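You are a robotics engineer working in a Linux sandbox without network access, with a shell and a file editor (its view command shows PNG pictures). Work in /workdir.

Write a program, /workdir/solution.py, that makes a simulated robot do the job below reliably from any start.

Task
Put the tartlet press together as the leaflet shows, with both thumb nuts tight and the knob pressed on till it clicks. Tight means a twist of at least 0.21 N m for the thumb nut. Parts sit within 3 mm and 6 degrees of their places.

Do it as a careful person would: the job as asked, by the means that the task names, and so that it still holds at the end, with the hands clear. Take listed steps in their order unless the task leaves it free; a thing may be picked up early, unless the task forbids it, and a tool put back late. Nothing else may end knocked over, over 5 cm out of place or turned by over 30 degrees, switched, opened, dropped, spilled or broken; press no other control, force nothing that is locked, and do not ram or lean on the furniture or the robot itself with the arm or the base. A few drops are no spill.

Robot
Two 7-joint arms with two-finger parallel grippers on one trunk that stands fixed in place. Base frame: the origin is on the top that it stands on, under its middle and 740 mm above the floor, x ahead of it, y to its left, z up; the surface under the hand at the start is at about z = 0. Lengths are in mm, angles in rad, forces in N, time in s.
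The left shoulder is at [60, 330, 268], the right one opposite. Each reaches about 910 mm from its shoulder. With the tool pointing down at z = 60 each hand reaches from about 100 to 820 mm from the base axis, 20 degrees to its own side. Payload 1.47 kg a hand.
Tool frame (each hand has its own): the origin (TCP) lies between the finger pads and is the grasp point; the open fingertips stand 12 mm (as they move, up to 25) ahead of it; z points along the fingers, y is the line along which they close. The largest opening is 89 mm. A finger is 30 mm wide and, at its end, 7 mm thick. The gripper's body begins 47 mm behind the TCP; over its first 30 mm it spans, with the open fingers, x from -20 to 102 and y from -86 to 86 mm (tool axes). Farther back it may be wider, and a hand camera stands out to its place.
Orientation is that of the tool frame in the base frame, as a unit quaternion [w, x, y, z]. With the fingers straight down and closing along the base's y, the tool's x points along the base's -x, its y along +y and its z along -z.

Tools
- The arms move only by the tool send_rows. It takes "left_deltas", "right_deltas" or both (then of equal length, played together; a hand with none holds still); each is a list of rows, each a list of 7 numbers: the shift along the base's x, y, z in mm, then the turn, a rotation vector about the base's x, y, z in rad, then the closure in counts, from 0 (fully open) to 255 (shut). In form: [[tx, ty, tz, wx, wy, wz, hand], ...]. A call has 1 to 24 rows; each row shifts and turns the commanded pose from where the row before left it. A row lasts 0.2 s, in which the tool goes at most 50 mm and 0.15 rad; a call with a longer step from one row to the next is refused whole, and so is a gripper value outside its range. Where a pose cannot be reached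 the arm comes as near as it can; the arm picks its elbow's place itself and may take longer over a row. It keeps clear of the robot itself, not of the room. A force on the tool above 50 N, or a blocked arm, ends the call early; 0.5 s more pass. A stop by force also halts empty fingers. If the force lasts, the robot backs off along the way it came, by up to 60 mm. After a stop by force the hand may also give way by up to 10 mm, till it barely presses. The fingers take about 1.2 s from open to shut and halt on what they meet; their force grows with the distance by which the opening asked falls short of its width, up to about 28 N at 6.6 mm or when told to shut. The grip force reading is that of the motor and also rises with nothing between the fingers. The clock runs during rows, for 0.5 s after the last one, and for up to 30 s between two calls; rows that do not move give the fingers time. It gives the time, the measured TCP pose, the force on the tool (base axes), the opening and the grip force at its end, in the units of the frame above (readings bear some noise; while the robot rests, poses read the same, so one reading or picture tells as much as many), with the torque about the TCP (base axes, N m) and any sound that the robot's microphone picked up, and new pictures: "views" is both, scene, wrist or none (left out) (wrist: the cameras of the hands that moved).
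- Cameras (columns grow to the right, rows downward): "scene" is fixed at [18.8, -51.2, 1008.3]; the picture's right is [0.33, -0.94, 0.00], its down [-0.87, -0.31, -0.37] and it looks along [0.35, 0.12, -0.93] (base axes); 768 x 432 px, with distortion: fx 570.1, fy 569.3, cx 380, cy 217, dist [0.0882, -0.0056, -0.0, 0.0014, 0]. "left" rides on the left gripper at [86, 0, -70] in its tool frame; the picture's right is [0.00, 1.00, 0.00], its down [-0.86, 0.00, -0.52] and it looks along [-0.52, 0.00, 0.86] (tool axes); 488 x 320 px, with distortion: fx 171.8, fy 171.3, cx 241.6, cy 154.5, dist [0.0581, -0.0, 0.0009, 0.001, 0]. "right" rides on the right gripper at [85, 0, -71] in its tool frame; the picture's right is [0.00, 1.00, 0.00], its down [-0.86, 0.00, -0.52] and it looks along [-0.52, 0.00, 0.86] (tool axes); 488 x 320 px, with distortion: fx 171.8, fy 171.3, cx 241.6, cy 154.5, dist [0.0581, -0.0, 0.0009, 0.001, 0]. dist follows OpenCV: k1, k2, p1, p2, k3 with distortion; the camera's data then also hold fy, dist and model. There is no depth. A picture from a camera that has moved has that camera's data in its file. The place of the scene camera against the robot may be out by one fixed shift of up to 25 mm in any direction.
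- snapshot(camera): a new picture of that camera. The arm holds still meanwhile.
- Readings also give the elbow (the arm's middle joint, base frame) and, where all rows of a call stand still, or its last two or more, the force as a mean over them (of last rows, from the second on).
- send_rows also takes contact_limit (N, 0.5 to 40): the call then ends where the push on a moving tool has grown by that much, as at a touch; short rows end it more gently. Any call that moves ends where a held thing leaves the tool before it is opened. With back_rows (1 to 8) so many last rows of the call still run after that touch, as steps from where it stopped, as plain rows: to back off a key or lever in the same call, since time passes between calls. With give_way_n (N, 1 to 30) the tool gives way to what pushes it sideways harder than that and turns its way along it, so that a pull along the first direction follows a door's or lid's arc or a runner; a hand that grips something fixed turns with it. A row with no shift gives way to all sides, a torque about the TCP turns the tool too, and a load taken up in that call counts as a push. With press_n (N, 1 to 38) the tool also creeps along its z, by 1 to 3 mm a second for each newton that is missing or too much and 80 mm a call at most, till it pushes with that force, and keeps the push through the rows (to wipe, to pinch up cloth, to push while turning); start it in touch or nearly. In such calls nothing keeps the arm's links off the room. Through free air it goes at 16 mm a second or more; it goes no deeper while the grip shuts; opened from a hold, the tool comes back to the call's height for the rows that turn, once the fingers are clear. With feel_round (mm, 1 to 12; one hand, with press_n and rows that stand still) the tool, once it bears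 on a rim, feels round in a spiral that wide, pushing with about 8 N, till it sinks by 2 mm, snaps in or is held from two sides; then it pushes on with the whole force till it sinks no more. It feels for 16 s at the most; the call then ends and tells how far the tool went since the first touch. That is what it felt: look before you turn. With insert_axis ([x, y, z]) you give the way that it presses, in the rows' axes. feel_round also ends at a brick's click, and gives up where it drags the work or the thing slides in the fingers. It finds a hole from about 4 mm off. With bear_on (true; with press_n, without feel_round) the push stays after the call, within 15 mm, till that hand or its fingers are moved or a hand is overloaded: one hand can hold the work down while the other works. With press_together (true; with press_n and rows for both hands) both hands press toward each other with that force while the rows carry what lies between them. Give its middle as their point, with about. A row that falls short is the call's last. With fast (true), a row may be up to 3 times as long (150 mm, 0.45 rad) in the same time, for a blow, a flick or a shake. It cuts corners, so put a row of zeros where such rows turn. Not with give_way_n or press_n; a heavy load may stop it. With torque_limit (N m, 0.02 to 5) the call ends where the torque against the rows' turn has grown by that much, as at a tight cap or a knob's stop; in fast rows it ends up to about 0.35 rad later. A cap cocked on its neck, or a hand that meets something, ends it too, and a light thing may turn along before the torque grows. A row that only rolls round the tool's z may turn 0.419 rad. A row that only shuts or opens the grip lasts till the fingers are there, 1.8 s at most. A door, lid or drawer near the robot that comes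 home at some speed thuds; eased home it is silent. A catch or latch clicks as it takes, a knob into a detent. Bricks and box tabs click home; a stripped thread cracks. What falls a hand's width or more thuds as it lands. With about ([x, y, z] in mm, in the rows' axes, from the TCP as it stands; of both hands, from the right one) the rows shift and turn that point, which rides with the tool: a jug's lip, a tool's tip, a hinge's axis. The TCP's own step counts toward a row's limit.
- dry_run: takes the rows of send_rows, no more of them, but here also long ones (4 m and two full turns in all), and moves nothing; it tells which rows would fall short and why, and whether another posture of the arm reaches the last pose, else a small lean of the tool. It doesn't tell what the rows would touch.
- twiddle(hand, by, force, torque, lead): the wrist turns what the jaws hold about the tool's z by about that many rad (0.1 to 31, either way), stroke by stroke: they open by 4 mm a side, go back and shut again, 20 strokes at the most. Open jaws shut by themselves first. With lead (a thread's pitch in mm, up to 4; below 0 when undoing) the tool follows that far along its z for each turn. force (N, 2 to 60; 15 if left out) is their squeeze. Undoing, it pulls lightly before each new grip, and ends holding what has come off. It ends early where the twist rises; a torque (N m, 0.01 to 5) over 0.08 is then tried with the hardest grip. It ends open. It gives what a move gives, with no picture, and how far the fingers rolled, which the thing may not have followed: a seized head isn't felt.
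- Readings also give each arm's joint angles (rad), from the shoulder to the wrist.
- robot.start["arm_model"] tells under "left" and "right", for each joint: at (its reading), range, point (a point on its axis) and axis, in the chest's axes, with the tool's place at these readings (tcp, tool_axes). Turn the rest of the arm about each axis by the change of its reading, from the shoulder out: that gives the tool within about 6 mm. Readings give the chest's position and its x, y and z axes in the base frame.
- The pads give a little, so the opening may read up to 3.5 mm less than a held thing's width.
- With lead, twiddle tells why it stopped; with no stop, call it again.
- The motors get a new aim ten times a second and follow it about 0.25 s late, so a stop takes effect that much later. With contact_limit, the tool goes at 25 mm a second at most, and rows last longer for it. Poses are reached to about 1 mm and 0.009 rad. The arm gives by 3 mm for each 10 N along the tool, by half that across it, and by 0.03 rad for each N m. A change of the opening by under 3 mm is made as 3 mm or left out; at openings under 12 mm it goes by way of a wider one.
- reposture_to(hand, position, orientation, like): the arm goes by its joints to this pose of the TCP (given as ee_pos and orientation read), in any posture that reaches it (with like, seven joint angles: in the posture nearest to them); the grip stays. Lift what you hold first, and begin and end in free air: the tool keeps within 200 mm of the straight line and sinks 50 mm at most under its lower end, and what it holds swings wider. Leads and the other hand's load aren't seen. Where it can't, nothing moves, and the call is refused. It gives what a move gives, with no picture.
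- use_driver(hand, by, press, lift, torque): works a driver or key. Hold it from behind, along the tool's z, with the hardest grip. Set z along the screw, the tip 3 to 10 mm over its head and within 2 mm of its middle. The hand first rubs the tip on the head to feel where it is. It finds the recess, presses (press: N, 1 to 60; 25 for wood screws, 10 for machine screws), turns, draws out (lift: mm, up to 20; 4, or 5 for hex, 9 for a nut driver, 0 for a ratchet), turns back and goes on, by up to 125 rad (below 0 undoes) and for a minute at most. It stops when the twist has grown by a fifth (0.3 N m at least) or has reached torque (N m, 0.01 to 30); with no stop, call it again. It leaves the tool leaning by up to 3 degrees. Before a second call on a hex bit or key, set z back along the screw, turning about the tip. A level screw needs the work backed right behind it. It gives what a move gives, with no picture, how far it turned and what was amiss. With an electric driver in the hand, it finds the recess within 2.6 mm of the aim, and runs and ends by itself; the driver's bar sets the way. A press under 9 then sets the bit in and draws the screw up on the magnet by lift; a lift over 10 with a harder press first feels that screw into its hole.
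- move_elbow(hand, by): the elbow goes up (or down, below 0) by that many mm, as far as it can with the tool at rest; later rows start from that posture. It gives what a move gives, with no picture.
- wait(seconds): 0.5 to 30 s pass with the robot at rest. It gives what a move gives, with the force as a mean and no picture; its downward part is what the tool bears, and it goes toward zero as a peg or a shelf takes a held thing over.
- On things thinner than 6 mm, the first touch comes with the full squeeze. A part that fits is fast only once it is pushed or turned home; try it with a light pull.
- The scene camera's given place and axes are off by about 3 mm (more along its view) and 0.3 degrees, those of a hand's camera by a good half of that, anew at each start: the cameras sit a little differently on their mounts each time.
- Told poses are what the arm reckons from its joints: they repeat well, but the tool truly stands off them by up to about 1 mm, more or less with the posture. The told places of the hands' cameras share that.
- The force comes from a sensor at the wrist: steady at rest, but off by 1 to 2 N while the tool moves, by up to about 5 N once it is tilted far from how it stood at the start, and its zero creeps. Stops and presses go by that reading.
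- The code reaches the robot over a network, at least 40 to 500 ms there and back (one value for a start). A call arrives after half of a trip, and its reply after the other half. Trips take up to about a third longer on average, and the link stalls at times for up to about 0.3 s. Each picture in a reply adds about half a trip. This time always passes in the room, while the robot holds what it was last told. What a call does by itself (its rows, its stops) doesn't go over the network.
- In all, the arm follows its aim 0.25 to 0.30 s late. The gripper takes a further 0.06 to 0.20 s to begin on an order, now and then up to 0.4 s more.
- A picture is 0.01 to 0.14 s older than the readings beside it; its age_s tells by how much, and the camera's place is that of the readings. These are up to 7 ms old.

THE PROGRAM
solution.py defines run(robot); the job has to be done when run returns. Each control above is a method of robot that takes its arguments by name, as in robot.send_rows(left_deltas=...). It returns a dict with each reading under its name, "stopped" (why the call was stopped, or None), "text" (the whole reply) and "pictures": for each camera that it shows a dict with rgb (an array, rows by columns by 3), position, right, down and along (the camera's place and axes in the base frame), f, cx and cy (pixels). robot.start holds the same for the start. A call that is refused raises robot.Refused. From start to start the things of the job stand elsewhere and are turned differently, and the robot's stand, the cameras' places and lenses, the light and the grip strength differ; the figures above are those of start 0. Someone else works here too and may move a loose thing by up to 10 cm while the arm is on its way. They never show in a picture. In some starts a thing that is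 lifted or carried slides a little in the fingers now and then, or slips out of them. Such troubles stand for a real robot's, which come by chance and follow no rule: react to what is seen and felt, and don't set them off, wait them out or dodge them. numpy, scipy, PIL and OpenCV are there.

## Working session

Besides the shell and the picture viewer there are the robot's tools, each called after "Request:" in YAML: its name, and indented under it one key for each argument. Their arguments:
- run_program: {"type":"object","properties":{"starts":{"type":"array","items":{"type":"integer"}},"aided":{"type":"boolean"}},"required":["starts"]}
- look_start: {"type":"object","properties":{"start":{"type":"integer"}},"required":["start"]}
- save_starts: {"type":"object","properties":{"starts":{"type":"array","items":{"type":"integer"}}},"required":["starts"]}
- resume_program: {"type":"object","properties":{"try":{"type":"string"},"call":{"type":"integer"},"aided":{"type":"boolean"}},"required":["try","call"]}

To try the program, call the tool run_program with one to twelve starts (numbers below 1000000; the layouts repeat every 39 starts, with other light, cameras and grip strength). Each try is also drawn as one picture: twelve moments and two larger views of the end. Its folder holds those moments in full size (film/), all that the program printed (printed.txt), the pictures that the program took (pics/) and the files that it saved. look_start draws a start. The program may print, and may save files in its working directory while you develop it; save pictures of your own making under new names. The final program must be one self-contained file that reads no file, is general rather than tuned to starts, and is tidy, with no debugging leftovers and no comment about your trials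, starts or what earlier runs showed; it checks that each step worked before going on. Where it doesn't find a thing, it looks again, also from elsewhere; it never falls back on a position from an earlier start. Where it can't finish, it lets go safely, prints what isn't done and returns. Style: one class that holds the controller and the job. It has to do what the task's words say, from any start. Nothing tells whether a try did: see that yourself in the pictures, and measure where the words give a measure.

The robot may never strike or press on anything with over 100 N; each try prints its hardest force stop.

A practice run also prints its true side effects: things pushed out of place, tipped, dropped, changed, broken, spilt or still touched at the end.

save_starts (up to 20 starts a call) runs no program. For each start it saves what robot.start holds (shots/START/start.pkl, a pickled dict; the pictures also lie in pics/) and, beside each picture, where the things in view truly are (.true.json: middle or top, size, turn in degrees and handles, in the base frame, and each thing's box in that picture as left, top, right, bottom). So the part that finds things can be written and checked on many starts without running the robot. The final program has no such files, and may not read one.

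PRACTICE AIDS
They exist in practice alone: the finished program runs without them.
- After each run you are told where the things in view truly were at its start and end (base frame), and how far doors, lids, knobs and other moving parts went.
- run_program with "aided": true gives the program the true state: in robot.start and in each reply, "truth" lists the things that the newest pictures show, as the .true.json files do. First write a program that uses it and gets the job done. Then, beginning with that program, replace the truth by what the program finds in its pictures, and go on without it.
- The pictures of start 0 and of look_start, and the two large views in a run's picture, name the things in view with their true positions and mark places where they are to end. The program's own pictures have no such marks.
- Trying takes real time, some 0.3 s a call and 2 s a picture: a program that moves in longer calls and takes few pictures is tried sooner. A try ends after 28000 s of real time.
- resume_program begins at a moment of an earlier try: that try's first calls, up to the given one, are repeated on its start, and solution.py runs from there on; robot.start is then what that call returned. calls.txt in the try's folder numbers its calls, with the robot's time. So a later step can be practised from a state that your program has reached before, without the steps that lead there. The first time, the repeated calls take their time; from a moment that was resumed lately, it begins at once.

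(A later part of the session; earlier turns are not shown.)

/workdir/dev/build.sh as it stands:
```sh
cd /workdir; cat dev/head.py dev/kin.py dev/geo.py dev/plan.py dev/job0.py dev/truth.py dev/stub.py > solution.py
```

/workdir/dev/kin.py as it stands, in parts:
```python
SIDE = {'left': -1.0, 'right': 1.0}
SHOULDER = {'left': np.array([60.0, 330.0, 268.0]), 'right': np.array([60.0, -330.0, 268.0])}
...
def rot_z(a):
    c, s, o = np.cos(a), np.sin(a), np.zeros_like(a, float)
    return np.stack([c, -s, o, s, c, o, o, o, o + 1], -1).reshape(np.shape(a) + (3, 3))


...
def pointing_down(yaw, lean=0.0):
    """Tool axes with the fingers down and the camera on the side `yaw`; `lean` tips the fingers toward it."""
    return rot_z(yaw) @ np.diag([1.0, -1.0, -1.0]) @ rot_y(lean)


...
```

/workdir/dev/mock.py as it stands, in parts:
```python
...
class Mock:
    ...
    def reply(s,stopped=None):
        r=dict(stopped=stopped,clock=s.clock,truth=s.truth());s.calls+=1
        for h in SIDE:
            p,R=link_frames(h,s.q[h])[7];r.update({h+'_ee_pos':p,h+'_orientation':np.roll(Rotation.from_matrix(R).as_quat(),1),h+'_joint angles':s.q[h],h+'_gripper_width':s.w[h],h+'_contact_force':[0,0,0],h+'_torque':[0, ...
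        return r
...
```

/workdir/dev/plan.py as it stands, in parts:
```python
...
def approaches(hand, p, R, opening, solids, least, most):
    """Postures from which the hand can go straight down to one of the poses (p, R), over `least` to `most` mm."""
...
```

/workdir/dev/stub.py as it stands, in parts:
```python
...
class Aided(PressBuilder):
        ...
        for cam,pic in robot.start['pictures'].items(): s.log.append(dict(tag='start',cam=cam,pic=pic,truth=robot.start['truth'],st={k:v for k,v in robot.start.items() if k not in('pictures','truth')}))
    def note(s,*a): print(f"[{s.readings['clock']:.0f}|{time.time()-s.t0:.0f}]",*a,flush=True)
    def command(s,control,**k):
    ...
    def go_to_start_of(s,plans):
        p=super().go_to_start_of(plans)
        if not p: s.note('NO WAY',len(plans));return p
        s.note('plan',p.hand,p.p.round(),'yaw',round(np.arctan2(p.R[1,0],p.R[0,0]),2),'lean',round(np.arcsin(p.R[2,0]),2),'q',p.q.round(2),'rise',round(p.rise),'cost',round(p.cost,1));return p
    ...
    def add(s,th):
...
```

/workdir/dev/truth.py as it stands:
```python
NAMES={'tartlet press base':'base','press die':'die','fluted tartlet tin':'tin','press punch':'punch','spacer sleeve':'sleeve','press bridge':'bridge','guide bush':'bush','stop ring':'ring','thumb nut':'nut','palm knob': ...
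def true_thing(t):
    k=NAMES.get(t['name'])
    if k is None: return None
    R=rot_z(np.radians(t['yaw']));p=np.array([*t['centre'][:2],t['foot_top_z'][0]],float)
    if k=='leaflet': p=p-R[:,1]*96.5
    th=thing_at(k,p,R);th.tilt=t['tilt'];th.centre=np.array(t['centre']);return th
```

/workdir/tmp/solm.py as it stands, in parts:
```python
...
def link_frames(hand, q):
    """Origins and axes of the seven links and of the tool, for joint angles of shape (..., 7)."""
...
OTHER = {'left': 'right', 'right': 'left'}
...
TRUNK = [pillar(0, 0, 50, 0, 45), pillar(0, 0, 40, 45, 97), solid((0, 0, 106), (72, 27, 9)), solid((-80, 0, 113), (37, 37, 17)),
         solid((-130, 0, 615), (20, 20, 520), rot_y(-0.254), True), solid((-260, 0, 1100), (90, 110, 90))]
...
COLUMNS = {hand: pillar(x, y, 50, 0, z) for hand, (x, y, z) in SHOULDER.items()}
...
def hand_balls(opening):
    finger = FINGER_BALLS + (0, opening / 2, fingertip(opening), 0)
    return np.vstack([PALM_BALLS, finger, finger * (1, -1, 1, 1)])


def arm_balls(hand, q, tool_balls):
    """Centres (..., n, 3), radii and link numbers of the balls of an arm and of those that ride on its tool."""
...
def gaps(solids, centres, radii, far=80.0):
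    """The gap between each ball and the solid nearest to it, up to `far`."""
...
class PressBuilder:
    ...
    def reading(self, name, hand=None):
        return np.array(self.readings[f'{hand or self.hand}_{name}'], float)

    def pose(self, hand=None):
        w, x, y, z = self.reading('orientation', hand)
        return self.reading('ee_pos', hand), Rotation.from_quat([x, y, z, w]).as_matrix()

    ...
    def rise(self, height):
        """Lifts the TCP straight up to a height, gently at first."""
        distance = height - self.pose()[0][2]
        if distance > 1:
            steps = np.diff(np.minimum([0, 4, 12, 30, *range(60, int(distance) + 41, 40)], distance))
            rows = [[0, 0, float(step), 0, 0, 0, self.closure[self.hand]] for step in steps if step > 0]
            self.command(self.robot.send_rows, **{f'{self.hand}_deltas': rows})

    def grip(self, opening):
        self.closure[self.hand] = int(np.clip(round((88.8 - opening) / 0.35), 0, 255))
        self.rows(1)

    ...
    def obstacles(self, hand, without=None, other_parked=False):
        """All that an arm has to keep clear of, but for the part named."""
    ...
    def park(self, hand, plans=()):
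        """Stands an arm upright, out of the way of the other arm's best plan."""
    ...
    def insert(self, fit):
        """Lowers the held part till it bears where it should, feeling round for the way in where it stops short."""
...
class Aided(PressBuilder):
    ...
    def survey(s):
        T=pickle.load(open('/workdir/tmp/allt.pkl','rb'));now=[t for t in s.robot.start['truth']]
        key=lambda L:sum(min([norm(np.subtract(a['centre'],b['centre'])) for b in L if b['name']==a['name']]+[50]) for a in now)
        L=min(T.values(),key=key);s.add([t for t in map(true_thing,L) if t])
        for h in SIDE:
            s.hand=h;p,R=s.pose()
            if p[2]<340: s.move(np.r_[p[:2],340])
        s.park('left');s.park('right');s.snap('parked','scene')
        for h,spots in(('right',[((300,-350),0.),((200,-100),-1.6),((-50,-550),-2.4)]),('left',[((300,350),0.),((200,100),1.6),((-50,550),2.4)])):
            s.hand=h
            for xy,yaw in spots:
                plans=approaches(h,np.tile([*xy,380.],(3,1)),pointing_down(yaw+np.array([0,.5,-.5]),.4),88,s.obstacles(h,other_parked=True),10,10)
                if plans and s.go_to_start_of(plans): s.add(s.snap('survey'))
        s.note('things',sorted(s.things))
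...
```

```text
truly, at the start (base frame, mm): tartlet press base middle [235.0, 50.0, 67.0], turned -39.0 degrees; press die middle [568.0, 272.0, 12.0], turned 113.0 degrees; fluted tartlet tin middle [445.0, 101.0, 11.0], turned 130.0 degrees; press punch middle [379.0, 167.0, 58.0], turned 110.0 degrees; spacer sleeve middle [412.0, 348.0, 52.0], turned -157.0 degrees; spacer sleeve middle [338.0, 317.0, 52.0], turned -157.0 degrees; press bridge middle [255.0, -190.0, 8.0], turned 74.0 degrees; guide bush middle [57.0, -136.0, 12.0], turned 122.0 degrees; stop ring middle [106.0, -15.0, 5.0], turned -15.0 degrees; thumb nut middle [66.0, 94.0, 7.0], turned 130.0 degrees; thumb nut middle [-52.0, -110.0, 7.0], turned -141.0 degrees; palm knob middle [178.0, -113.0, 18.0], turned 5.0 degrees; leaflet middle [552.0, -38.0, 133.0], turned -144.0 degrees; peg rack middle [375.0, 332.0, 17.0], turned -157.0 degrees
truly, at the end (base frame, mm): tartlet press base middle [234.0, 50.0, 67.0], turned -39.0 degrees; press die middle [235.0, 50.0, 33.0], turned -172.0 degrees; fluted tartlet tin middle [235.0, 49.0, 44.0], turned 55.0 degrees; press punch middle [235.0, 49.0, 93.0], turned 140.0 degrees; spacer sleeve middle [282.0, 11.0, 61.0], turned 99.0 degrees; spacer sleeve middle [187.0, 89.0, 61.0], turned 130.0 degrees; press bridge middle [235.0, 50.0, 109.0], turned 141.0 degrees; guide bush middle [235.0, 49.0, 117.0], turned 121.0 degrees; stop ring middle [235.0, 49.0, 134.0], turned -16.0 degrees; thumb nut middle [282.0, 11.0, 124.0], turned -11.0 degrees; thumb nut middle [186.0, 90.0, 124.0], turned 16.0 degrees; palm knob middle [235.0, 49.0, 157.0], turned 21.0 degrees; leaflet middle [552.0, -38.0, 133.0], turned -144.0 degrees; peg rack middle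 [375.0, 332.0, 17.0], turned -157.0 degrees
left hand): the force on the tool changed by as much as was asked; the commanded pose now l {'stopped in row 10 (left hand)': "the force on the tool changed by as much as was asked; the commanded pose now lies on the row's line, as far along as the tool got"}
[757|874] plan left [405.  90.  27.] yaw 0.0 lean 0.0 q [ 0.63  0.23 -0.02  2.43  0.01  0.48  0.6 ] rise 190 cost -0.6
[770|885]     {'contact_limit': 4} [405.8  90.2  27.1] F [-0.1  0.4  0.6] T [-0.06 -0.02 -0.01] w 42.5  
[782|897] plan left [235.  49. 156.] yaw -0.79 lean 0.01 q [ 0.73 -0.4   0.28  2.64  0.14  0.88  0.12] rise 82 cost 0.2
[792|912]     {'contact_limit': 4} [235.1  49.4 155.8] F [-0.5  0.4  0.7] T [-0.05 -0.05 -0.01] w 24.0 stopped in row 14 (left hand): the force on the tool changed by as much as was asked; the commanded pose now l {'stopped in row 14 (left hand)': "the force on the tool changed by as much as was asked; the commanded pose now lies on the row's line, as far along as the tool got"}
[796|918] FITTED ring [('punch', [0.8, 0.6, 35.0], 0), ('ring', [0.8, 0.6, 128.0], 0)]
[800|922] plan left [ 178. -113.   38.] yaw -1.57 lean 0.0 q [ 0.96  0.31  0.35  2.29 -0.19  0.57 -0.12] rise 190 cost -1.7
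[814|932]     {'contact_limit': 4} [ 178.  -112.5   37.3] F [-0.3  0.3  0.5] T [-0.05 -0.05  0.  ] w 60.0  
[826|945] plan left [234.  51. 176.] yaw -1.31 lean -0.0 q [ 0.85 -0.42  0.16  2.6   0.08  0.96 -0.36] rise 72 cost -0.9
[834|954]     {'contact_limit': 4} [233.8  50.4 178.1] F [-0.1  0.4  1. ] T [-0.03 -0.04  0.  ] w 41.5 stopped in row 10 (left hand): the force on the tool changed by as much as was asked; the commanded pose now l {'stopped in row 10 (left hand)': "the force on the tool changed by as much as was asked; the commanded pose now lies on the row's line, as far along as the tool got"}
[844|961]     {'contact_limit': 4} [234.2  49.2 200.5] F [-0.2  0.   1.3] T [-0.04 -0.03  0.  ] w 0.0 stopped in row 9 (left hand): the force on the tool changed by as much as was asked; the commanded pose now li {'stopped in row 9 (left hand)': "the force on the tool changed by as much as was asked; the commanded pose now lies on the row's line, as far along as the tool got"}
[846|965]     {'press_n': 12} [235.1  47.8 199.8] F [-1.6  2.5 13.5] T [0.17 0.03 0.  ] w 0.0  
[847|968]     {'press_n': 18} [235.   47.9 198.7] F [-2.   4.3 18.1] T [0.3  0.05 0.01] w 0.0  {'heard': 'snap'}
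[849|971] FITTED knob [('punch', [1.4, -0.1, 35.0], 0), ('knob', [1.4, -0.1, 140.0], 0)]
[849|972] end

start 12: the program ran to its end; ended at 761 s after 454 calls; force stops 0; side effects: none; picture: runs/008_start12/film.png
truly, at the start (base frame, mm): tartlet press base middle [302.0, 121.0, 67.0], turned -5.0 degrees; press die middle [119.0, 194.0, 12.0], turned -178.0 degrees; fluted tartlet tin middle [395.0, 236.0, 11.0], turned -9.0 degrees; press punch middle [391.0, 489.0, 58.0], turned 140.0 degrees; spacer sleeve middle [181.0, 530.0, 52.0], turned -59.0 degrees; spacer sleeve middle [223.0, 461.0, 52.0], turned -59.0 degrees; press bridge middle [417.0, -58.0, 8.0], turned -173.0 degrees; guide bush middle [439.0, -147.0, 12.0], turned 177.0 degrees; stop ring middle [231.0, -31.0, 5.0], turned 175.0 degrees; thumb nut middle [188.0, 268.0, 7.0], turned -41.0 degrees; thumb nut middle [271.0, -133.0, 7.0], turned -22.0 degrees; palm knob middle [82.0, 60.0, 18.0], turned 65.0 degrees; peg rack middle [202.0, 496.0, 17.0], turned -59.0 degrees; leaflet middle [592.0, 279.0, 133.0], turned -98.0 degrees
truly, at the end (base frame, mm): tartlet press base middle [302.0, 120.0, 67.0], turned -5.0 degrees; press die middle [301.0, 121.0, 33.0], turned 151.0 degrees; fluted tartlet tin middle [302.0, 121.0, 44.0], turned -39.0 degrees; press punch middle [302.0, 120.0, 93.0], turned 110.0 degrees; spacer sleeve middle [240.0, 126.0, 61.0], turned -86.0 degrees; press bridge middle [302.0, 120.0, 109.0], turned 175.0 degrees; guide bush middle [302.0, 120.0, 117.0], turned -62.0 degrees; stop ring middle [302.0, 120.0, 134.0], turned 178.0 degrees; thumb nut middle [363.0, 115.0, 124.0], turned 99.0 degrees; thumb nut middle [240.0, 126.0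, 124.0], turned 118.0 degrees; palm knob middle [302.0, 120.0, 157.0], turned 65.0 degrees; leaflet middle [592.0, 279.0, 133.0], turned -98.0 degrees
 now  {'stopped in row 14 (right hand)': "the force on the tool changed by as much as was asked; the commanded pose now lies on the row's line, as far along as the tool got"}
[670|751] FITTED ring [('punch', [0.0, 0.0, 35.0], 0), ('ring', [0.0, 0.0, 128.0], 0)]
[676|756] plan right [84. 64. 39.] yaw 1.05 lean -0.6 q [1.07 0.52 0.35 1.98 0.04 1.24 0.36] rise 190 cost -0.5
[688|766]     {'contact_limit': 4} [84.6 63.  39.2] F [ 0.  -0.1  0.6] T [ 0.06 -0.02  0.  ] w 60.5  
[700|779] plan right [364. -45.  39.] yaw -0.0 lean -0.61 q [ 0.64  0.51 -0.06  1.95  0.37  1.23  0.36] rise 150 cost -0.7
[706|785]     {'contact_limit': 3} [364.2 -44.8  38.9] F [ 0.4 -0.4  1.2] T [0.01 0.01 0.01] w 41.5 stopped in row 10 (right hand): the force on the tool changed by as much as was asked; the commanded pose now  {'stopped in row 10 (right hand)': "the force on the tool changed by as much as was asked; the commanded pose now lies on the row's line, as far along as the tool got"}
[714|792] plan right [360. -45.  38.] yaw -0.79 lean 0.0 q [ 0.7   0.18  0.05  2.46 -0.02  0.51  1.56] rise 190 cost -1.9
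[725|802]     {'contact_limit': 4} [359.3 -45.5  36.9] F [-0.1 -0.3  0.7] T [0.05 0.   0.  ] w 60.0  
[736|815] plan right [302. 120. 177.] yaw 0.26 lean -0.0 q [ 0.93  0.19  0.16  1.96 -0.03  0.99  0.84] rise 72 cost -1.1
[745|826]     {'contact_limit': 4} [301.8 120.9 179.2] F [-0.3 -0.7  1.7] T [0.06 0.01 0.  ] w 41.5 stopped in row 10 (right hand): the force on the tool changed by as much as was asked; the commanded pose now  {'stopped in row 10 (right hand)': "the force on the tool changed by as much as was asked; the commanded pose now lies on the row's line, as far along as the tool got"}
[754|836]     {'contact_limit': 4} [302.1 120.1 200.8] F [ 0.  -0.1  1.3] T [ 0.02 -0.02 -0.01] w 0.0 stopped in row 9 (right hand): the force on the tool changed by as much as was asked; the commanded pose now l {'stopped in row 9 (right hand)': "the force on the tool changed by as much as was asked; the commanded pose now lies on the row's line, as far along as the tool got"}
[756|840]     {'press_n': 12} [302.1 121.3 200.4] F [-1.1 -2.3 12.5] T [-0.1   0.07  0.01] w 0.0  
[757|846]     {'press_n': 18} [302.2 121.5 200.1] F [-2.5 -3.6 18.7] T [-0.17  0.14  0.  ] w 0.0  
[759|850]     {'press_n': 24} [302.3 121.6 199.1] F [-5.1 -7.1 24.3] T [-0.22  0.28  0.  ] w 0.0  {'heard': 'snap'}
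[760|854] FITTED knob [('punch', [0.0, 0.0, 35.0], 0), ('knob', [0.0, 0.0, 140.0], 0)]
[760|854] end

start 2: the program ran to its end; ended at 148 s after 126 calls; force stops 0; side effects: none; picture: runs/008_start2/film.png
truly, at the start (base frame, mm): tartlet press base middle [318.0, 289.0, 67.0], turned -134.0 degrees; press die middle [118.0, 217.0, 12.0], turned 44.0 degrees; fluted tartlet tin middle [345.0, 486.0, 11.0], turned 32.0 degrees; press punch middle [302.0, 589.0, 58.0], turned 111.0 degrees; press bridge middle [116.0, 69.0, 8.0], turned -99.0 degrees; guide bush middle [440.0, -70.0, 12.0], turned -110.0 degrees; stop ring middle [285.0, 85.0, 5.0], turned -87.0 degrees; thumb nut middle [286.0, 13.0, 7.0], turned -160.0 degrees; thumb nut middle [355.0, 115.0, 7.0], turned 19.0 degrees; palm knob middle [42.0, -143.0, 18.0], turned 132.0 degrees; leaflet middle [567.0, 416.0, 133.0], turned -93.0 degrees
truly, at the end (base frame, mm): tartlet press base middle [318.0, 289.0, 67.0], turned -134.0 degrees; press die middle [121.0, 225.0, 12.0], turned 46.0 degrees; fluted tartlet tin middle [345.0, 486.0, 11.0], turned 32.0 degrees; spacer sleeve middle [173.0, 625.0, 52.0], turned -93.0 degrees; spacer sleeve middle [170.0, 545.0, 52.0], turned -93.0 degrees; press bridge middle [116.0, 69.0, 8.0], turned -99.0 degrees; guide bush middle [440.0, -70.0, 12.0], turned -110.0 degrees; stop ring middle [285.0, 85.0, 5.0], turned -87.0 degrees; thumb nut middle [286.0, 13.0, 7.0], turned -160.0 degrees; thumb nut middle [355.0, 115.0, 7.0], turned 19.0 degrees; palm knob middle [42.0, -143.0, 18.0], turned 132.0 degrees; peg rack middle [171.0, 585.0, 17.0], turned -93.0 degrees
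 q [ 0.13 -0.76  0.73  2.06  0.09  1.79  1.8 ] rise 10 cost -1.1
[20|16] plan right [ -50. -550.  380.] yaw -2.9 lean 0.4 q [-0.66 -1.12 -0.38  2.33 -0.77  2.01  1.8 ] rise 10 cost -0.8
[30|28] plan left [300. 350. 380.] yaw -0.5 lean 0.4 q [-0.7  -1.07  0.13  2.45  0.47  1.58 -1.08] rise 10 cost -0.9
[34|32] plan left [200. 100. 380.] yaw 1.6 lean 0.4 q [-0.26 -0.84  0.87  1.94  0.25  1.98  2.04] rise 10 cost -1.0
[38|36] plan left [-50. 550. 380.] yaw 2.9 lean 0.4 q [-0.66 -1.12 -0.38  2.33 -0.77  2.01  1.8 ] rise 10 cost -0.8
[38|37] things ['base', 'bridge', 'bush', 'die', 'knob', 'nut 1', 'nut 2', 'punch', 'rack', 'ring', 'sleeve 1', 'sleeve 2', 'tin']
[46|43] plan left [118. 217.  30.] yaw -0.26 lean 0.0 q [ 1.89 -0.23 -0.61  2.95  2.8  -0.4  -1.8 ] rise 190 cost 2.4
[53|52]     {'contact_limit': 4} [117.8 216.9  47.5] F [-0.2 -0.2  0.2] T [ 0.04 -0.02  0.01] w 75.9  
die: the fingers did not close on the part
[64|62] plan left [118. 217.  30.] yaw -0.26 lean 0.0 q [ 1.89 -0.23 -0.61  2.95  2.8  -0.4  -1.8 ] rise 190 cost 2.4
[72|70]     {'contact_limit': 4} [118.2 217.9  50. ] F [-0.2 -0.1  0.1] T [ 0.02 -0.02  0.01] w 75.9  
die: the fingers did not close on the part
[82|79] plan left [118. 218.  30.] yaw -0.26 lean 0.0 q [ 1.88 -0.23 -0.61  2.95  2.8  -0.4  -1.8 ] rise 190 cost 2.4
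[88|85]     {'contact_limit': 4} [118.  217.8  48.1] F [-0.1 -0.1  0.1] T [ 0.03 -0.01  0.  ] w 75.9  
die: the fingers did not close on the part
[97|94] plan left [118. 218.  30.] yaw -0.26 lean 0.0 q [ 1.88 -0.23 -0.61  2.95  2.8  -0.4  -1.8 ] rise 190 cost 2.4
[106|101]     {'contact_limit': 4} [118.7 218.4  48.2] F [-0.3  0.   0.1] T [ 0.01 -0.04  0.01] w 75.9  
die: the fingers did not close on the part
[115|109] plan left [119. 218.  30.] yaw -0.26 lean 0.0 q [ 1.89 -0.23 -0.62  2.95  2.8  -0.41 -1.8 ] rise 190 cost 2.3
[117|111] MOVED die [119. 218.   0.] [121. 225.   0.] tcp [118.4 217.9 220.6]
[123|116]     {'contact_limit': 4} [121.3 225.4  65.5] F [-0.2  0.   0. ] T [ 0.01 -0.02  0.  ] w 76.3  
die: the fingers did not close on the part
[133|125] plan left [121. 225.  30.] yaw -0.26 lean 0.0 q [ 1.85 -0.25 -0.6   2.97  2.78 -0.41 -1.8 ] rise 190 cost 2.4
[139|133]     {'contact_limit': 4} [120.3 225.4 194. ] F [-0.2  0.   0.1] T [ 0.   -0.02  0.  ] w 76.3  
[140|133]     {'contact_limit': 4} [120.3 225.3 194.1] F [-0.1 -0.1  0.1] T [0.01 0.   0.  ] w 76.3  
die: the fingers did not close on the part
[148|140] GAVE UP the die could not be fitted
[148|140] end

start 7: the program ran to its end; ended at 666 s after 462 calls; force stops 0; side effects: none; picture: runs/008_start7/film.png
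truly, at the start (base frame, mm): tartlet press base middle [301.0, 213.0, 67.0], turned -99.0 degrees; press die middle [172.0, 218.0, 12.0], turned 47.0 degrees; fluted tartlet tin middle [130.0, 509.0, 11.0], turned 11.0 degrees; press punch middle [454.0, 237.0, 58.0], turned 106.0 degrees; spacer sleeve middle [331.0, 533.0, 52.0], turned -111.0 degrees; spacer sleeve middle [302.0, 459.0, 52.0], turned -111.0 degrees; press bridge middle [418.0, 11.0, 8.0], turned 83.0 degrees; guide bush middle [277.0, 53.0, 12.0], turned -52.0 degrees; stop ring middle [282.0, -227.0, 5.0], turned 170.0 degrees; thumb nut middle [357.0, -232.0, 7.0], turned -43.0 degrees; thumb nut middle [355.0, -36.0, 7.0], turned 167.0 degrees; leaflet middle [633.0, 367.0, 133.0], turned -86.0 degrees; peg rack middle [316.0, 496.0, 17.0], turned -111.0 degrees
truly, at the end (base frame, mm): tartlet press base middle [300.0, 213.0, 67.0], turned -99.0 degrees; press die middle [300.0, 214.0, 33.0], turned -13.0 degrees; fluted tartlet tin middle [301.0, 214.0, 44.0], turned 114.0 degrees; press punch middle [301.0, 214.0, 93.0], turned 87.0 degrees; spacer sleeve middle [290.0, 152.0, 61.0], turned 139.0 degrees; spacer sleeve middle [310.0, 275.0, 61.0], turned -168.0 degrees; press bridge middle [300.0, 214.0, 109.0], turned 81.0 degrees; guide bush middle [301.0, 214.0, 117.0], turned -96.0 degrees; stop ring middle [301.0, 214.0, 134.0], turned -104.0 degrees; thumb nut middle [290.0, 152.0, 124.0], turned -106.0 degrees; thumb nut middle [309.0, 274.0, 124.0], turned 78.0 degrees; palm knob middle [301.0, 214.0, 157.0], turned 4.0 degrees; peg rack middle [314.0, 496.0, 17.0], turned -110.0 degrees; leaflet middle [633.0, 367.0, 133.0], turned -86.0 degrees
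 w 29.2  
[588|729] FITTED bush [('punch', [0.0, 0.0, 35.0], 0), ('bush', [0.0, 0.0, 105.0], 0)]
[592|732] plan left [ 282. -227.   27.] yaw -2.88 lean 0.0 q [ 1.    0.7   0.23  1.66 -0.21  0.8  -1.56] rise 190 cost 0.9
[603|740]     {'contact_limit': 4} [ 281.3 -227.2   28.1] F [0.3 0.4 0. ] T [-0.07  0.06  0.02] w 41.2  
[614|751] plan left [300. 213. 156.] yaw -1.57 lean -0.0 q [ 0.51 -0.65 -0.06  2.82 -0.05  0.97 -1.08] rise 82 cost 0.5
[622|762]     {'contact_limit': 4} [299.7 214.2 162.6] F [0.2 0.5 0. ] T [-0.08  0.05  0.03] w 23.2 stopped in row 11 (left hand): the force on the tool changed by as much as was asked; the commanded pose now l {'stopped in row 11 (left hand)': "the force on the tool changed by as much as was asked; the commanded pose now lies on the row's line, as far along as the tool got"}
[623|768]     {'press_n': 6} [300.6 214.1 154.4] F [0.8 1.6 7.2] T [-0.11  0.08  0.  ] w 23.2  
[627|773] FITTED ring [('punch', [-2.0, -0.3, 35.0], 1), ('ring', [-2.0, -0.3, 128.0], 0)]
[630|776] plan left [129.  34.  38.] yaw 2.62 lean 0.0 q [ 0.61 -0.16  0.8   2.83  0.28  0.44 -2.52] rise 190 cost 0.3
[640|785]     {'contact_limit': 4} [129.6  34.2  37.1] F [0.3 0.2 0.4] T [-0.03  0.06  0.02] w 60.4  
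[649|795] plan left [300. 213. 177.] yaw -2.88 lean 0.0 q [ 0.3  -0.69  0.15  2.78  0.11  1.05 -2.52] rise 72 cost -0.6
[649|796] SLID knob [-0.1  0.  37.8] [-0.2  0.6 41.4] tilt 1 yaw 169.0
[654|805]     {'contact_limit': 4} [300.8 212.7 182.1] F [-0.1  0.5  1.3] T [-0.02  0.07  0.03] w 41.2 stopped in row 11 (left hand): the force on the tool changed by as much as was asked; the commanded pose now l {'stopped in row 11 (left hand)': "the force on the tool changed by as much as was asked; the commanded pose now lies on the row's line, as far along as the tool got"}
[662|816]     {'contact_limit': 4} [300.7 212.9 201.1] F [0.1 0.7 1.3] T [-0.08  0.06  0.02] w 0.0 stopped in row 8 (left hand): the force on the tool changed by as much as was asked; the commanded pose now li {'stopped in row 8 (left hand)': "the force on the tool changed by as much as was asked; the commanded pose now lies on the row's line, as far along as the tool got"}
[663|820]     {'press_n': 12} [301.5 212.7 200.7] F [-1.4  0.9 13. ] T [-0.06  0.13  0.02] w 0.0  
[665|824]     {'press_n': 18} [301.5 212.1 199.5] F [-2.9  0.9 15.9] T [-0.05  0.24  0.03] w 0.0  {'heard': 'snap'}
[666|827] FITTED knob [('punch', [-1.1, 0.8, 35.0], 0), ('knob', [-1.1, 0.8, 140.0], 0)]
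[666|827] end
```

```bash
cd /workdir; ls runs/008_start36; sed -n 30,42p runs/008_start36/calls.txt | cut -c1-260; cat > dev/show.sh <<'EOF'
f=$1/notes.txt; [ -f $f ] || f=$1/printed.txt
sed -e "s/{'stopped in row.*//" -e 's/stopped in row \([0-9]*\) ([a-z]* hand): the force on the tool changed.*/TOUCH@\1/' -e 's/stopped in row \([0-9]*\) ([a-z]* hand): the torque grew.*/TWIST@\1/' -e "s/'//g" -e 's/  */ /g' -e 's/torque_limit/tq/;s/contact_limit/cl/;s/press_n/pn/' $f | cut -c1-170
EOF
sh dev/show.sh runs/008_start18 | grep -n "undo\|redo\|plan\|TWIST\|nut" | sed -n 20,60p
```

```text
calls.txt
film
film.png
log.pkl
pics
printed.txt
solution.py
30 48.1 s send_rows
31 49.0 s send_rows
32 49.8 s send_rows
33 50.6 s send_rows
34 50.7 s snapshot
35 51.5 s send_rows
36 52.4 s send_rows
37 53.2 s send_rows
38 55.0 s send_rows
39 57.0 s send_rows
40 58.6 s send_rows
41 59.9 s reposture_to
42 60.7 s send_rows
54:[351|385] plan left [394. 236. 27.] yaw 1.83 lean 0.0 q [ 0.99 0.06 -0.7 2.69 0.09 0.41 2.04] rise 190 cost 1.4
56:[372|407] plan left [146. 98. 145.] yaw 1.57 lean -0.0 q [ 1.18 -0.72 0.04 2.9 0.03 0.97 2.76] rise 75 cost 1.9
64:[455|507] {tq: 0.3, pn: 3} [145.9 97.9 146. ] F [-0.5 -1.1 0. ] T [0.01 0.05 0.02] w 28.1 TWIST@14
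65:[456|509] {tq: 0.3} [146. 97.9 146. ] F [0. 0.2 0.2] T [-0.02 -0.01 0. ] w 28.1 TWIST@3
66:[458|513] undo test [-178]
68:[462|520] undo 0.15 [-178]
70:[466|528] undo 0.25 [-178]
72:[471|537] undo 0.35 [-178]
74:[475|545] undo 0.5 [-177]
75:[478|550] {tq: 0.3} [145.8 97.8 145.6] F [-0.1 0.4 0.5] T [-0.02 0.02 0.01] w 27.6 TWIST@6
76:[478|551] redo [-177]
77:[481|556] FITTED nut 1 [(punch, [-1.0, 0.0, 35.0], 0), (nut, [62.0, -0.2, 117.0], 0)]
78:[484|559] plan left [366. 379. 27.] yaw -1.83 lean 0.0 q [ 0.87 -0.12 -1.09 2.82 -0.27 0.39 -1.8 ] rise 190 cost 5.7
82:[515|593] plan left [142. 222. 144.] yaw 1.31 lean -0.0 q [ 1.65 -0.64 -0.45 2.81 2.82 -0.95 -0.36] rise 75 cost 4.5
213:nut 2: the nut does not get tight
214:[1291|1433] plan left [141. 222. 144.] yaw 1.31 lean 0.0 q [ 1.65 -0.63 -0.44 2.81 2.82 -0.94 -0.36] rise 75 cost 4.8
345:nut 2: the nut does not get tight
346:[2067|2300] plan left [141. 222. 144.] yaw 1.31 lean 0.0 q [ 1.65 -0.63 -0.44 2.81 2.82 -0.94 -0.36] rise 75 cost 4.8
477:nut 2: the nut does not get tight
478:[2855|3296] plan left [141. 222. 144.] yaw 1.31 lean 0.0 q [ 1.65 -0.63 -0.44 2.81 2.82 -0.94 -0.36] rise 75 cost 4.8
609:nut 2: the nut does not get tight
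610:[3636|4500] plan left [141. 222. 144.] yaw 1.31 lean 0.0 q [ 1.65 -0.63 -0.44 2.81 2.82 -0.94 -0.36] rise 75 cost 4.8
741:nut 2: the nut does not get tight
742:[4412|5624] plan left [141. 222. 144.] yaw 1.31 lean 0.0 q [ 1.65 -0.63 -0.44 2.81 2.82 -0.94 -0.36] rise 75 cost 4.8
873:nut 2: the nut does not get tight
874:[5194|6649] GAVE UP the nut 2 could not be fitted
```

```bash
cd /workdir; for n in 9 14 27 12 7 26; do echo == $n; sh dev/show.sh runs/008_start$n | grep -B1 "undo 0\|redo" | grep -v '^--' | awk '{if($0~/tq/){sub(/.* T /,"T ");printf "%s ",$0}else print $2,$3,$4,$5}'; done; grep -h "REFUSED" runs/008*/printed.txt | cut -c1-200 | head -20; grep -c "MOVED" runs/008*/printed.txt | tr '\n' ' '; grep "SLID\|MOVED" runs/008*/printed.txt | cut -c6-150 | head -30
```

```text
== 9
T [-0.03 0.17 -0.07] w 27.5 TWIST@5 undo 0.15 [-89] 
T [-0.05 0.01 0.03] w 27.5 TWIST@8 undo 0.25 [-89] 
T [-0.11 0.15 0.03] w 27.5 TWIST@10 undo 0.35 [-88] 
T [ 0.19 -0.09 -0.38] w 27.9  undo 0.5 [-88] 
T [ 0. -0.02 -0.04] w 27.5 TWIST@4 redo [-88]  
== 14
T [0.11 0.05 0.2 ] w 28.1  undo 0.15 [172] 
T [ 0.04 0.01 -0.07] w 27.5  undo 0.25 [172] 
T [ 0.18 0.1 -0.32] w 27.5  undo 0.35 [173] 
T [ 0.2 0.1 -0.36] w 28.1  undo 0.5 [173] 
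T [ 0.17 -0.01 -0.13] w 27.5 TWIST@5 redo [173]  
== 27
T [-0.08 -0.08 -0.11] w 27.6 TWIST@7 undo 0.15 [-12] 
T [0.05 0.02 0.06] w 27.6 TWIST@9 undo 0.25 [-12] 
T [ 0.03 -0.04 0.05] w 27.6 TWIST@9 undo 0.35 [-12] 
T [-0.02 -0.06 -0.45] w 28.1  undo 0.5 [-11] 
T [ 0. 0.02 -0.13] w 27.6 TWIST@4 redo [-11]  
== 12
T [0.13 0.19 0.12] w 27.5 TWIST@11 undo 0.15 [97] 
T [ 0.12 0.11 -0.02] w 27.5 TWIST@10 undo 0.25 [97] 
T [ 0.1 -0.13 0.06] w 27.5 TWIST@12 undo 0.35 [98] 
T [ 0.1 0. -0.02] w 28.0 TWIST@12 undo 0.5 [99] 
T [ 0.06 -0.02 -0.23] w 27.5 TWIST@4 redo [99]  
== 7
T [-0.12 0. 0.09] w 28.0  undo 0.15 [-107] 
T [-0.11 0.03 0.04] w 28.0  undo 0.25 [-107] 
T [-0.05 -0.01 -0.18] w 27.6  undo 0.35 [-107] 
T [-0.09 0.03 -0.39] w 27.6  undo 0.5 [-106] 
T [-0.11 0.06 -0.05] w 27.6 TWIST@4 redo [-106]  
== 26
T [ 0.08 -0.1 -0.01] w 27.6  undo 0.15 [87] 
T [-0.01 -0.04 0.02] w 27.6 TWIST@7 undo 0.25 [87] 
T [ 0.14 0.19 -0.07] w 27.6 TWIST@8 undo 0.35 [87] 
T [ 0.06 0.08 -0.44] w 28.0  undo 0.5 [88] 
T [ 0.1 -0.08 -0.14] w 27.6 TWIST@4 redo [88]  
[107|115] REFUSED it found no way there; nothing moved left [-0.28, -0.35, 0.18, 2.35, -0.9, 0.35, 1.36] [-0.2, -0.52, 0.49, 2.47, -1.75, -0.4, 1.35]
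[107|115] REFUSED it found no way there; nothing moved left [-0.28, -0.35, 0.18, 2.35, -0.9, 0.35, 1.36] [-0.22, -0.46, 0.38, 2.43, -1.47, -0.15, 1.36]
[114|122] REFUSED it found no way there; nothing moved left [-0.16, -0.66, 0.69, 2.56, -2.31, -0.91, 1.34] [-0.11, -0.7, 0.78, 2.6, -2.62, -1.14, 1.35]
[118|128] REFUSED it found no way there; nothing moved left [-0.11, -0.59, 0.76, 2.52, -2.54, -0.92, -1.08] [-0.1, -0.69, 0.78, 2.6, -2.62, -1.14, -1.78]
[118|128] REFUSED it found no way there; nothing moved left [-0.11, -0.59, 0.76, 2.52, -2.54, -0.92, -1.08] [-0.1, -0.69, 0.78, 2.6, -2.62, -1.14, -1.78]
[118|128] REFUSED it found no way there; nothing moved left [-0.11, -0.59, 0.76, 2.52, -2.54, -0.92, -1.08] [-0.1, -0.69, 0.78, 2.6, -2.62, -1.14, -1.78]
[506|582] REFUSED it found no way there; nothing moved left [1.13, -0.72, -0.52, 2.6, 1.2, 0.01, -0.96] [1.39, -0.73, -0.45, 2.62, 2.04, -0.6, -0.67]
[506|583] REFUSED it found no way there; nothing moved left [1.13, -0.72, -0.52, 2.6, 1.2, 0.01, -0.96] [1.3, -0.73, -0.47, 2.62, 1.76, -0.4, -0.76]
[140|135] REFUSED it found no way there; nothing moved left [0.83, -0.5, -0.47, 2.39, 1.82, -0.43, -0.26] [0.7, -0.39, -0.17, 2.37, 0.93, 0.32, -0.45]
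[140|136] REFUSED it found no way there; nothing moved left [0.83, -0.5, -0.47, 2.39, 1.82, -0.43, -0.26] [0.74, -0.43, -0.27, 2.37, 1.23, 0.08, -0.38]
[60|65] REFUSED it found no way there; nothing moved left [0.54, -0.59, -0.36, 2.55, 0.83, 0.36, 0.68] [0.78, -0.65, -0.45, 2.57, 1.8, -0.43, 0.43]
[62|68] REFUSED it found no way there; nothing moved left [0.63, -0.61, -0.38, 2.56, 1.32, -0.01, 0.57] [0.77, -0.65, -0.45, 2.57, 1.8, -0.42, 0.43]
[168|199] REFUSED it found no way there; nothing moved left [0.98, -0.64, -0.59, 2.69, 2.74, -1.04, 0.18] [1.01, -0.7, -0.54, 2.58, 2.78, -1.21, 0.18]
[168|199] REFUSED it found no way there; nothing moved left [0.98, -0.64, -0.59, 2.69, 2.74, -1.04, 0.18] [1.01, -0.7, -0.54, 2.58, 2.78, -1.21, 0.18]
[111|109] REFUSED it found no way there; nothing moved left [1.36, -0.53, -0.61, 2.45, 1.83, -0.47, -1.58] [1.2, -0.3, -0.69, 2.28, 0.89, 0.29, -1.56]
[111|110] REFUSED it found no way there; nothing moved left [1.36, -0.53, -0.61, 2.45, 1.83, -0.47, -1.58] [1.28, -0.41, -0.64, 2.36, 1.36, -0.09, -1.57]
[105|119] REFUSED it found no way there; nothing moved left [0.01, -0.7, -0.38, 2.54, 1.88, -0.41, 1.42] [0.1, -0.73, -0.08, 2.6, 1.01, 0.41, 1.26]
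[105|120] REFUSED it found no way there; nothing moved left [0.01, -0.7, -0.38, 2.54, 1.88, -0.41, 1.42] [0.07, -0.72, -0.18, 2.58, 1.31, 0.14, 1.31]
[20|19] REFUSED it found no way there; nothing moved right [0.0, -0.89, 0.22, 1.44, -0.29, 1.58, 1.58] [-0.44, -1.18, -0.11, 0.84, -0.54, 1.38, 1.17]
runs/008_start12/printed.txt:0 runs/008_start14/printed.txt:2 runs/008_start18/printed.txt:0 runs/008_start2/printed.txt:1 runs/008_start21/printed.txt:0 runs/008_start26/printed.txt:2 runs/008_start27/printed.txt:0 runs/008_start29/printed.txt:0 runs/008_start31/printed.txt:0 runs/008_start36/printed.txt:0 runs/008_start7/printed.txt:0 runs/008_start9/printed.txt:0 008_start12/printed.txt:[301|312] SLID bridge [-0.1  0.  26.9] [-0.1  0.3 31.2] tilt 0 yaw 180.0
008_start14/printed.txt:[81|84] MOVED tin [198.  94.   0.] [178. 142.   0.] tcp [198.   94.4  81.9]
008_start14/printed.txt:[93|94] MOVED tin [178. 142.   0.] [160. 183.   0.] tcp [178.  141.9 226.5]
008_start2/printed.txt:[117|111] MOVED die [119. 218.   0.] [121. 225.   0.] tcp [118.4 217.9 220.6]
008_start26/printed.txt:[57|53] MOVED die [187. 186.   0.] [150. 210.   0.] tcp [186.5 186.2  75.7]
008_start26/printed.txt:[63|57] MOVED die [150. 210.   0.] [123. 227.   0.] tcp [150.6 210.3 219.7]
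008_start26/printed.txt:[148|145] SLID tin [ 0.8 -0.  36.1] [-0.1 -0.1 35.1] tilt 3 yaw 216.0
008_start26/printed.txt:[149|148] SLID tin [ 0.8 -0.  36.1] [ 0.1 -0.1 35.4] tilt 3 yaw 216.0
008_start29/printed.txt:[119|141] SLID die [ 0.2 -0.  30.4] [ 2.2  0.2 30.9] tilt 1 yaw -253.0
008_start7/printed.txt:[649|796] SLID knob [-0.1  0.  37.8] [-0.2  0.6 41.4] tilt 1 yaw 169.0
```

```bash
cd /workdir; cp solution.py tmp/aided008.py; sed -n 22,31p runs/008_start36/calls.txt; cat > solution.py <<'EOF'
import time
def run(robot):
    s=robot.start
    print(s['left_ee_pos'],s['left_joint angles'])
    for rows in ([[0,0,-10,0,0,0,37]]*12,[[0,0,-120,0,0,0,37]],[[0,0,-120,0,0,0,255]],[[0,0,20,0,0,0,37]],[[0,0,0,0,0,.4,37]]*16,[[900,0,0,0,0,0,37]]):
        t=time.time();r=robot.dry_run(left_deltas=rows)
        print({k:v for k,v in r.items() if k not in('truth','pictures') and not k.startswith(('right','chest','left'))},round(time.time()-t,2))
EOF
```

```text
22 38.3 s reposture_to
23 40.9 s reposture_to
24 43.5 s reposture_to
25 45.5 s send_rows
26 46.3 s send_rows
27 46.4 s snapshot
28 47.2 s send_rows
29 47.3 s snapshot
30 48.1 s send_rows
31 49.0 s send_rows
```

Request:
resume_program:
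  try: "008_start36"
  call: 26
  aided: true

```text
start 36: the program ran to its end; ended at 47 s after 6 calls; force stops 0; side effects: none; picture: runs/009_start36/film.png
truly, at the start (base frame, mm): tartlet press base middle [319.0, -291.0, 67.0], turned 30.0 degrees; press die middle [158.0, -249.0, 12.0], turned -32.0 degrees; fluted tartlet tin middle [285.0, -496.0, 11.0], turned -113.0 degrees; press punch middle [463.0, -206.0, 58.0], turned 97.0 degrees; spacer sleeve middle [561.0, -477.0, 52.0], turned 152.0 degrees; spacer sleeve middle [490.0, -439.0, 52.0], turned 152.0 degrees; press bridge middle [32.0, -188.0, 8.0], turned -48.0 degrees; guide bush middle [-68.0, -95.0, 12.0], turned 120.0 degrees; stop ring middle [257.0, -73.0, 5.0], turned 5.0 degrees; thumb nut middle [123.0, 54.0, 7.0], turned 63.0 degrees; thumb nut middle [181.0, -400.0, 7.0], turned 156.0 degrees; leaflet middle [179.0, -608.0, 133.0], turned 134.0 degrees; peg rack middle [525.0, -458.0, 17.0], turned 152.0 degrees
truly, at the end (base frame, mm): tartlet press base middle [319.0, -291.0, 67.0], turned 30.0 degrees; press die middle [158.0, -249.0, 12.0], turned -32.0 degrees; fluted tartlet tin middle [285.0, -496.0, 11.0], turned -113.0 degrees; press punch middle [463.0, -206.0, 58.0], turned 97.0 degrees; spacer sleeve middle [561.0, -477.0, 52.0], turned 152.0 degrees; spacer sleeve middle [490.0, -439.0, 52.0], turned 152.0 degrees; press bridge middle [32.0, -188.0, 8.0], turned -48.0 degrees; stop ring middle [257.0, -73.0, 5.0], turned 5.0 degrees; thumb nut middle [123.0, 54.0, 7.0], turned 63.0 degrees; thumb nut middle [181.0, -400.0, 7.0], turned 156.0 degrees; palm knob middle [-94.0, -256.0, 18.0], turned 123.0 degrees; leaflet middle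 [179.0, -608.0, 133.0], turned 134.0 degrees; peg rack middle [525.0, -458.0, 17.0], turned 152.0 degrees
[157.6, -249.4, 140.9] [1.086, 0.501, 0.38, 1.658, -0.202, 1.019, 1.271]
{'stopped': None, 'text': "left hand would fall short: row 4, 5, 6, 7, 8, 9, 10, 11, 12 (row 4: the arm would meet the robot's body; short by 10.0 mm and 0.0 rad; no clear posture reaches the last pose from here; it does with the tool turned by [-0.14, 0.227, 0.0] rad about the base axes)"} 0.44
{'stopped': None, 'text': "left hand would fall short: row 1 (row 1: the arm would meet the robot's body; short by 91.0 mm and 0.0 rad; no clear posture reaches the last pose from here; it does with the tool turned by [-0.14, 0.227, 0.0] rad about the base axes)"} 0.35
{'stopped': None, 'text': "left hand would fall short: row 1 (row 1: the arm would meet the robot's body; short by 91.0 mm and 0.0 rad; no clear posture reaches the last pose from here; it does with the tool turned by [-0.14, 0.227, 0.0] rad about the base axes)"} 0.37
{'stopped': None, 'text': 'every row is in reach', 'every row is in reach': ''} 0.11
{'stopped': None, 'text': 'left hand would fall short: row 6, 7, 8, 9, 10, 11, 12, 13, 14, 15, 16 (row 6: the arm would meet the other arm; short by 0.0 mm and 0.419 rad; another posture of the arm reaches the last pose)'} 2.17
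{'stopped': None, 'text': 'left hand would fall short: row 1 (row 1: the arm is stretched; short by 580.0 mm and 0.0 rad; no clear posture reaches the last pose from here)'} 0.81
```

```bash
cd /workdir; cp tmp/aided008.py solution.py; cp solution.py tmp/solm.py; cat > tmp/stall.py <<'EOF'
import sys,pickle;sys.path.insert(0,'/workdir/tmp')
from solm import *
def rep(h,q,qo,w,tag):
    c,r,l=arm_balls(h,q,hand_balls(w));p,R=link_frames(h,q)[7];print(tag,h,'tcp',p.round(),'q',np.round(q,2))
    for nm,S in [('own col',[COLUMNS[h]]),('oth col',[COLUMNS[OTHER[h]]])]+[(f'trunk{i}',[t]) for i,t in enumerate(TRUNK)]:
        g=gaps(S,c,r,200);g[l<3]=999;i=g.argmin()
        if g[i]<45: print('   ',nm,round(g[i]),'link',l[i],'ball',i,c[i].round(),r[i])
    D=cdist(c,c)-r[:,None]-r;D[~(l[:,None]+3<=l)]=999
    for a in range(5):
        d=np.where((l==a)[:,None],D,999);i,j=np.unravel_index(d.argmin(),d.shape)
        if d[i,j]<45: print('    self',round(d[i,j]),l[i],i,l[j],j)
    c2,r2,l2=arm_balls(OTHER[h],qo,hand_balls(88));D=cdist(c,c2)-r[:,None]-r2;i,j=np.unravel_index(D.argmin(),D.shape)
    if D[i,j]<60: print('    other',round(D[i,j]),l[i],i,l2[j],j)
for n,tag,k in((36,'pick die',2),(2,'pick die',2),(26,'pick nut 2',2),(29,'press die',1),(21,'press nut',1)):
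    L=[e for e in pickle.load(open(f'/workdir/runs/008_start{n}/log.pkl','rb')) if e['tag']==tag];e=L[k];h=e['cam'];st=e['st']
    rep(h,np.array(st[h+'_joint angles']),np.array(st[OTHER[h]+'_joint angles']),st[h+'_gripper_width'],n)
EOF
python tmp/stall.py
```

```text
36 left tcp [ 158. -250.  112.] q [ 1.1   0.54  0.37  1.68 -0.22  0.96  1.28]
    oth col 16 link 7 ball 46 [ 140. -320.  167.] 14.0
    other 37 7 32 0 0
2 left tcp [118. 217.  47.] q [ 1.88 -0.32 -0.59  2.94  2.78 -0.5  -1.77]
    own col 23 link 7 ball 56 [137. 288. 103.] 14.0
    trunk6 29 link 7 ball 47 [119. 261.  36.] 5.5
    self 39 0 0 5 25
26 left tcp [-60. -68.  59.] q [ 1.35  0.6   0.51  1.83 -0.12  1.38  0.36]
    trunk0 4 link 7 ball 47 [-32. -49.  50.] 5.5
    trunk1 13 link 7 ball 47 [-32. -49.  50.] 5.5
    trunk2 39 link 7 ball 52 [-30. -65.  69.] 8.0
    trunk3 30 link 7 ball 42 [-89. -65.  69.] 8.0
    trunk4 40 link 4 ball 17 [ 18. -51. 409.] 44.0
29 left tcp [221. 322. 196.] q [ 0.98 -0.68 -0.56  2.64  2.77 -1.13  0.17]
    own col 15 link 7 ball 34 [141. 368. 277.] 25.0
    self 15 0 0 7 34
21 left tcp [176. 287. 213.] q [ 2.02  1.13 -2.56  2.76 -2.62 -1.46  2.23]
    own col 31 link 7 ball 33 [138. 286. 311.] 27.0
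    self 22 0 0 7 33
```

```bash
cd /workdir; python - <<'EOF'
s=open('dev/stub.py').read()
s=s.replace("def note(s,*a): print(f\"[{s.readings['clock']:.0f}|{time.time()-s.t0:.0f}]\",*a,flush=True)","def note(s,*a): print(f\"[{s.readings['clock']:.0f}|{time.time()-s.t0:.0f}]\",*a,flush=True,file=open('notes.txt','a'))")
open('dev/stub.py','w').write(s)
EOF
sh dev/build.sh; cat >> solution.py <<'EOF'

def run(robot):
    import re
    b=Aided(robot);s=b;out=[]
    T=pickle.load(open('/workdir/tmp/allt.pkl','rb'));now=[t for t in s.robot.start['truth']]
    key=lambda L:sum(min([norm(np.subtract(a['centre'],b['centre'])) for b in L if b['name']==a['name']]+[50]) for a in now)
    n=min(T,key=lambda k:key(T[k]));s.add([t for t in map(true_thing,T[n]) if t]);rg=np.random.default_rng(n)
    for h in SIDE:
        s.hand=h;s.rise(340)
    s.park('left');s.park('right');t0=time.time()
    h='left' if n%2 else 'right'
    while time.time()-t0<700:
        kind=rg.choice(['own','own','oth','trunk','trunk'])
        c={'own':SHOULDER[h][:2],'oth':SHOULDER[OTHER[h]][:2],'trunk':np.array([-30,0.])}[kind]
        a=rg.uniform(-2.2,2.2);xy=c+rg.uniform(200,290)*np.array([np.cos(a),np.sin(a)])
        R=pointing_down(rg.uniform(0,6.28)+np.arange(3.)*.1,rg.choice([0,0,0,-.3,.3,-.6]))
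        plans=approaches(h,np.tile([*xy,210.],(3,1)),R,88,s.obstacles(h,other_parked=True),10,10)
        if not plans: continue
        for p in plans: p.cost+=rg.uniform(0,1)
        try:
            if not s.go_to_start_of(plans): continue
            s.grip(rg.choice([40,40,76,88]))
        except RuntimeError: continue
        for k in range(7):
            p=s.pose()[0];z=rg.choice([30,30,60,100,145,200,250]);u=c-p[:2];u=rot_z(rg.normal(0,.15))[:2,:2]@u
            rows=[[0,0,float(z-p[2]),0,0,0,s.closure[h]],[*map(float,u),0,0,0,0,s.closure[h]]]
            r=robot.dry_run(**{h+'_deltas':rows})
            out.append(dict(h=h,kind=kind,q=s.reading('joint angles'),qo=s.reading('joint angles',OTHER[h]),w=s.reading('gripper_width'),rows=rows,text=r['text']))
        pickle.dump(out,open('probe.pkl','wb'))
    print(len(out))
EOF
```

```text
(no output)
```

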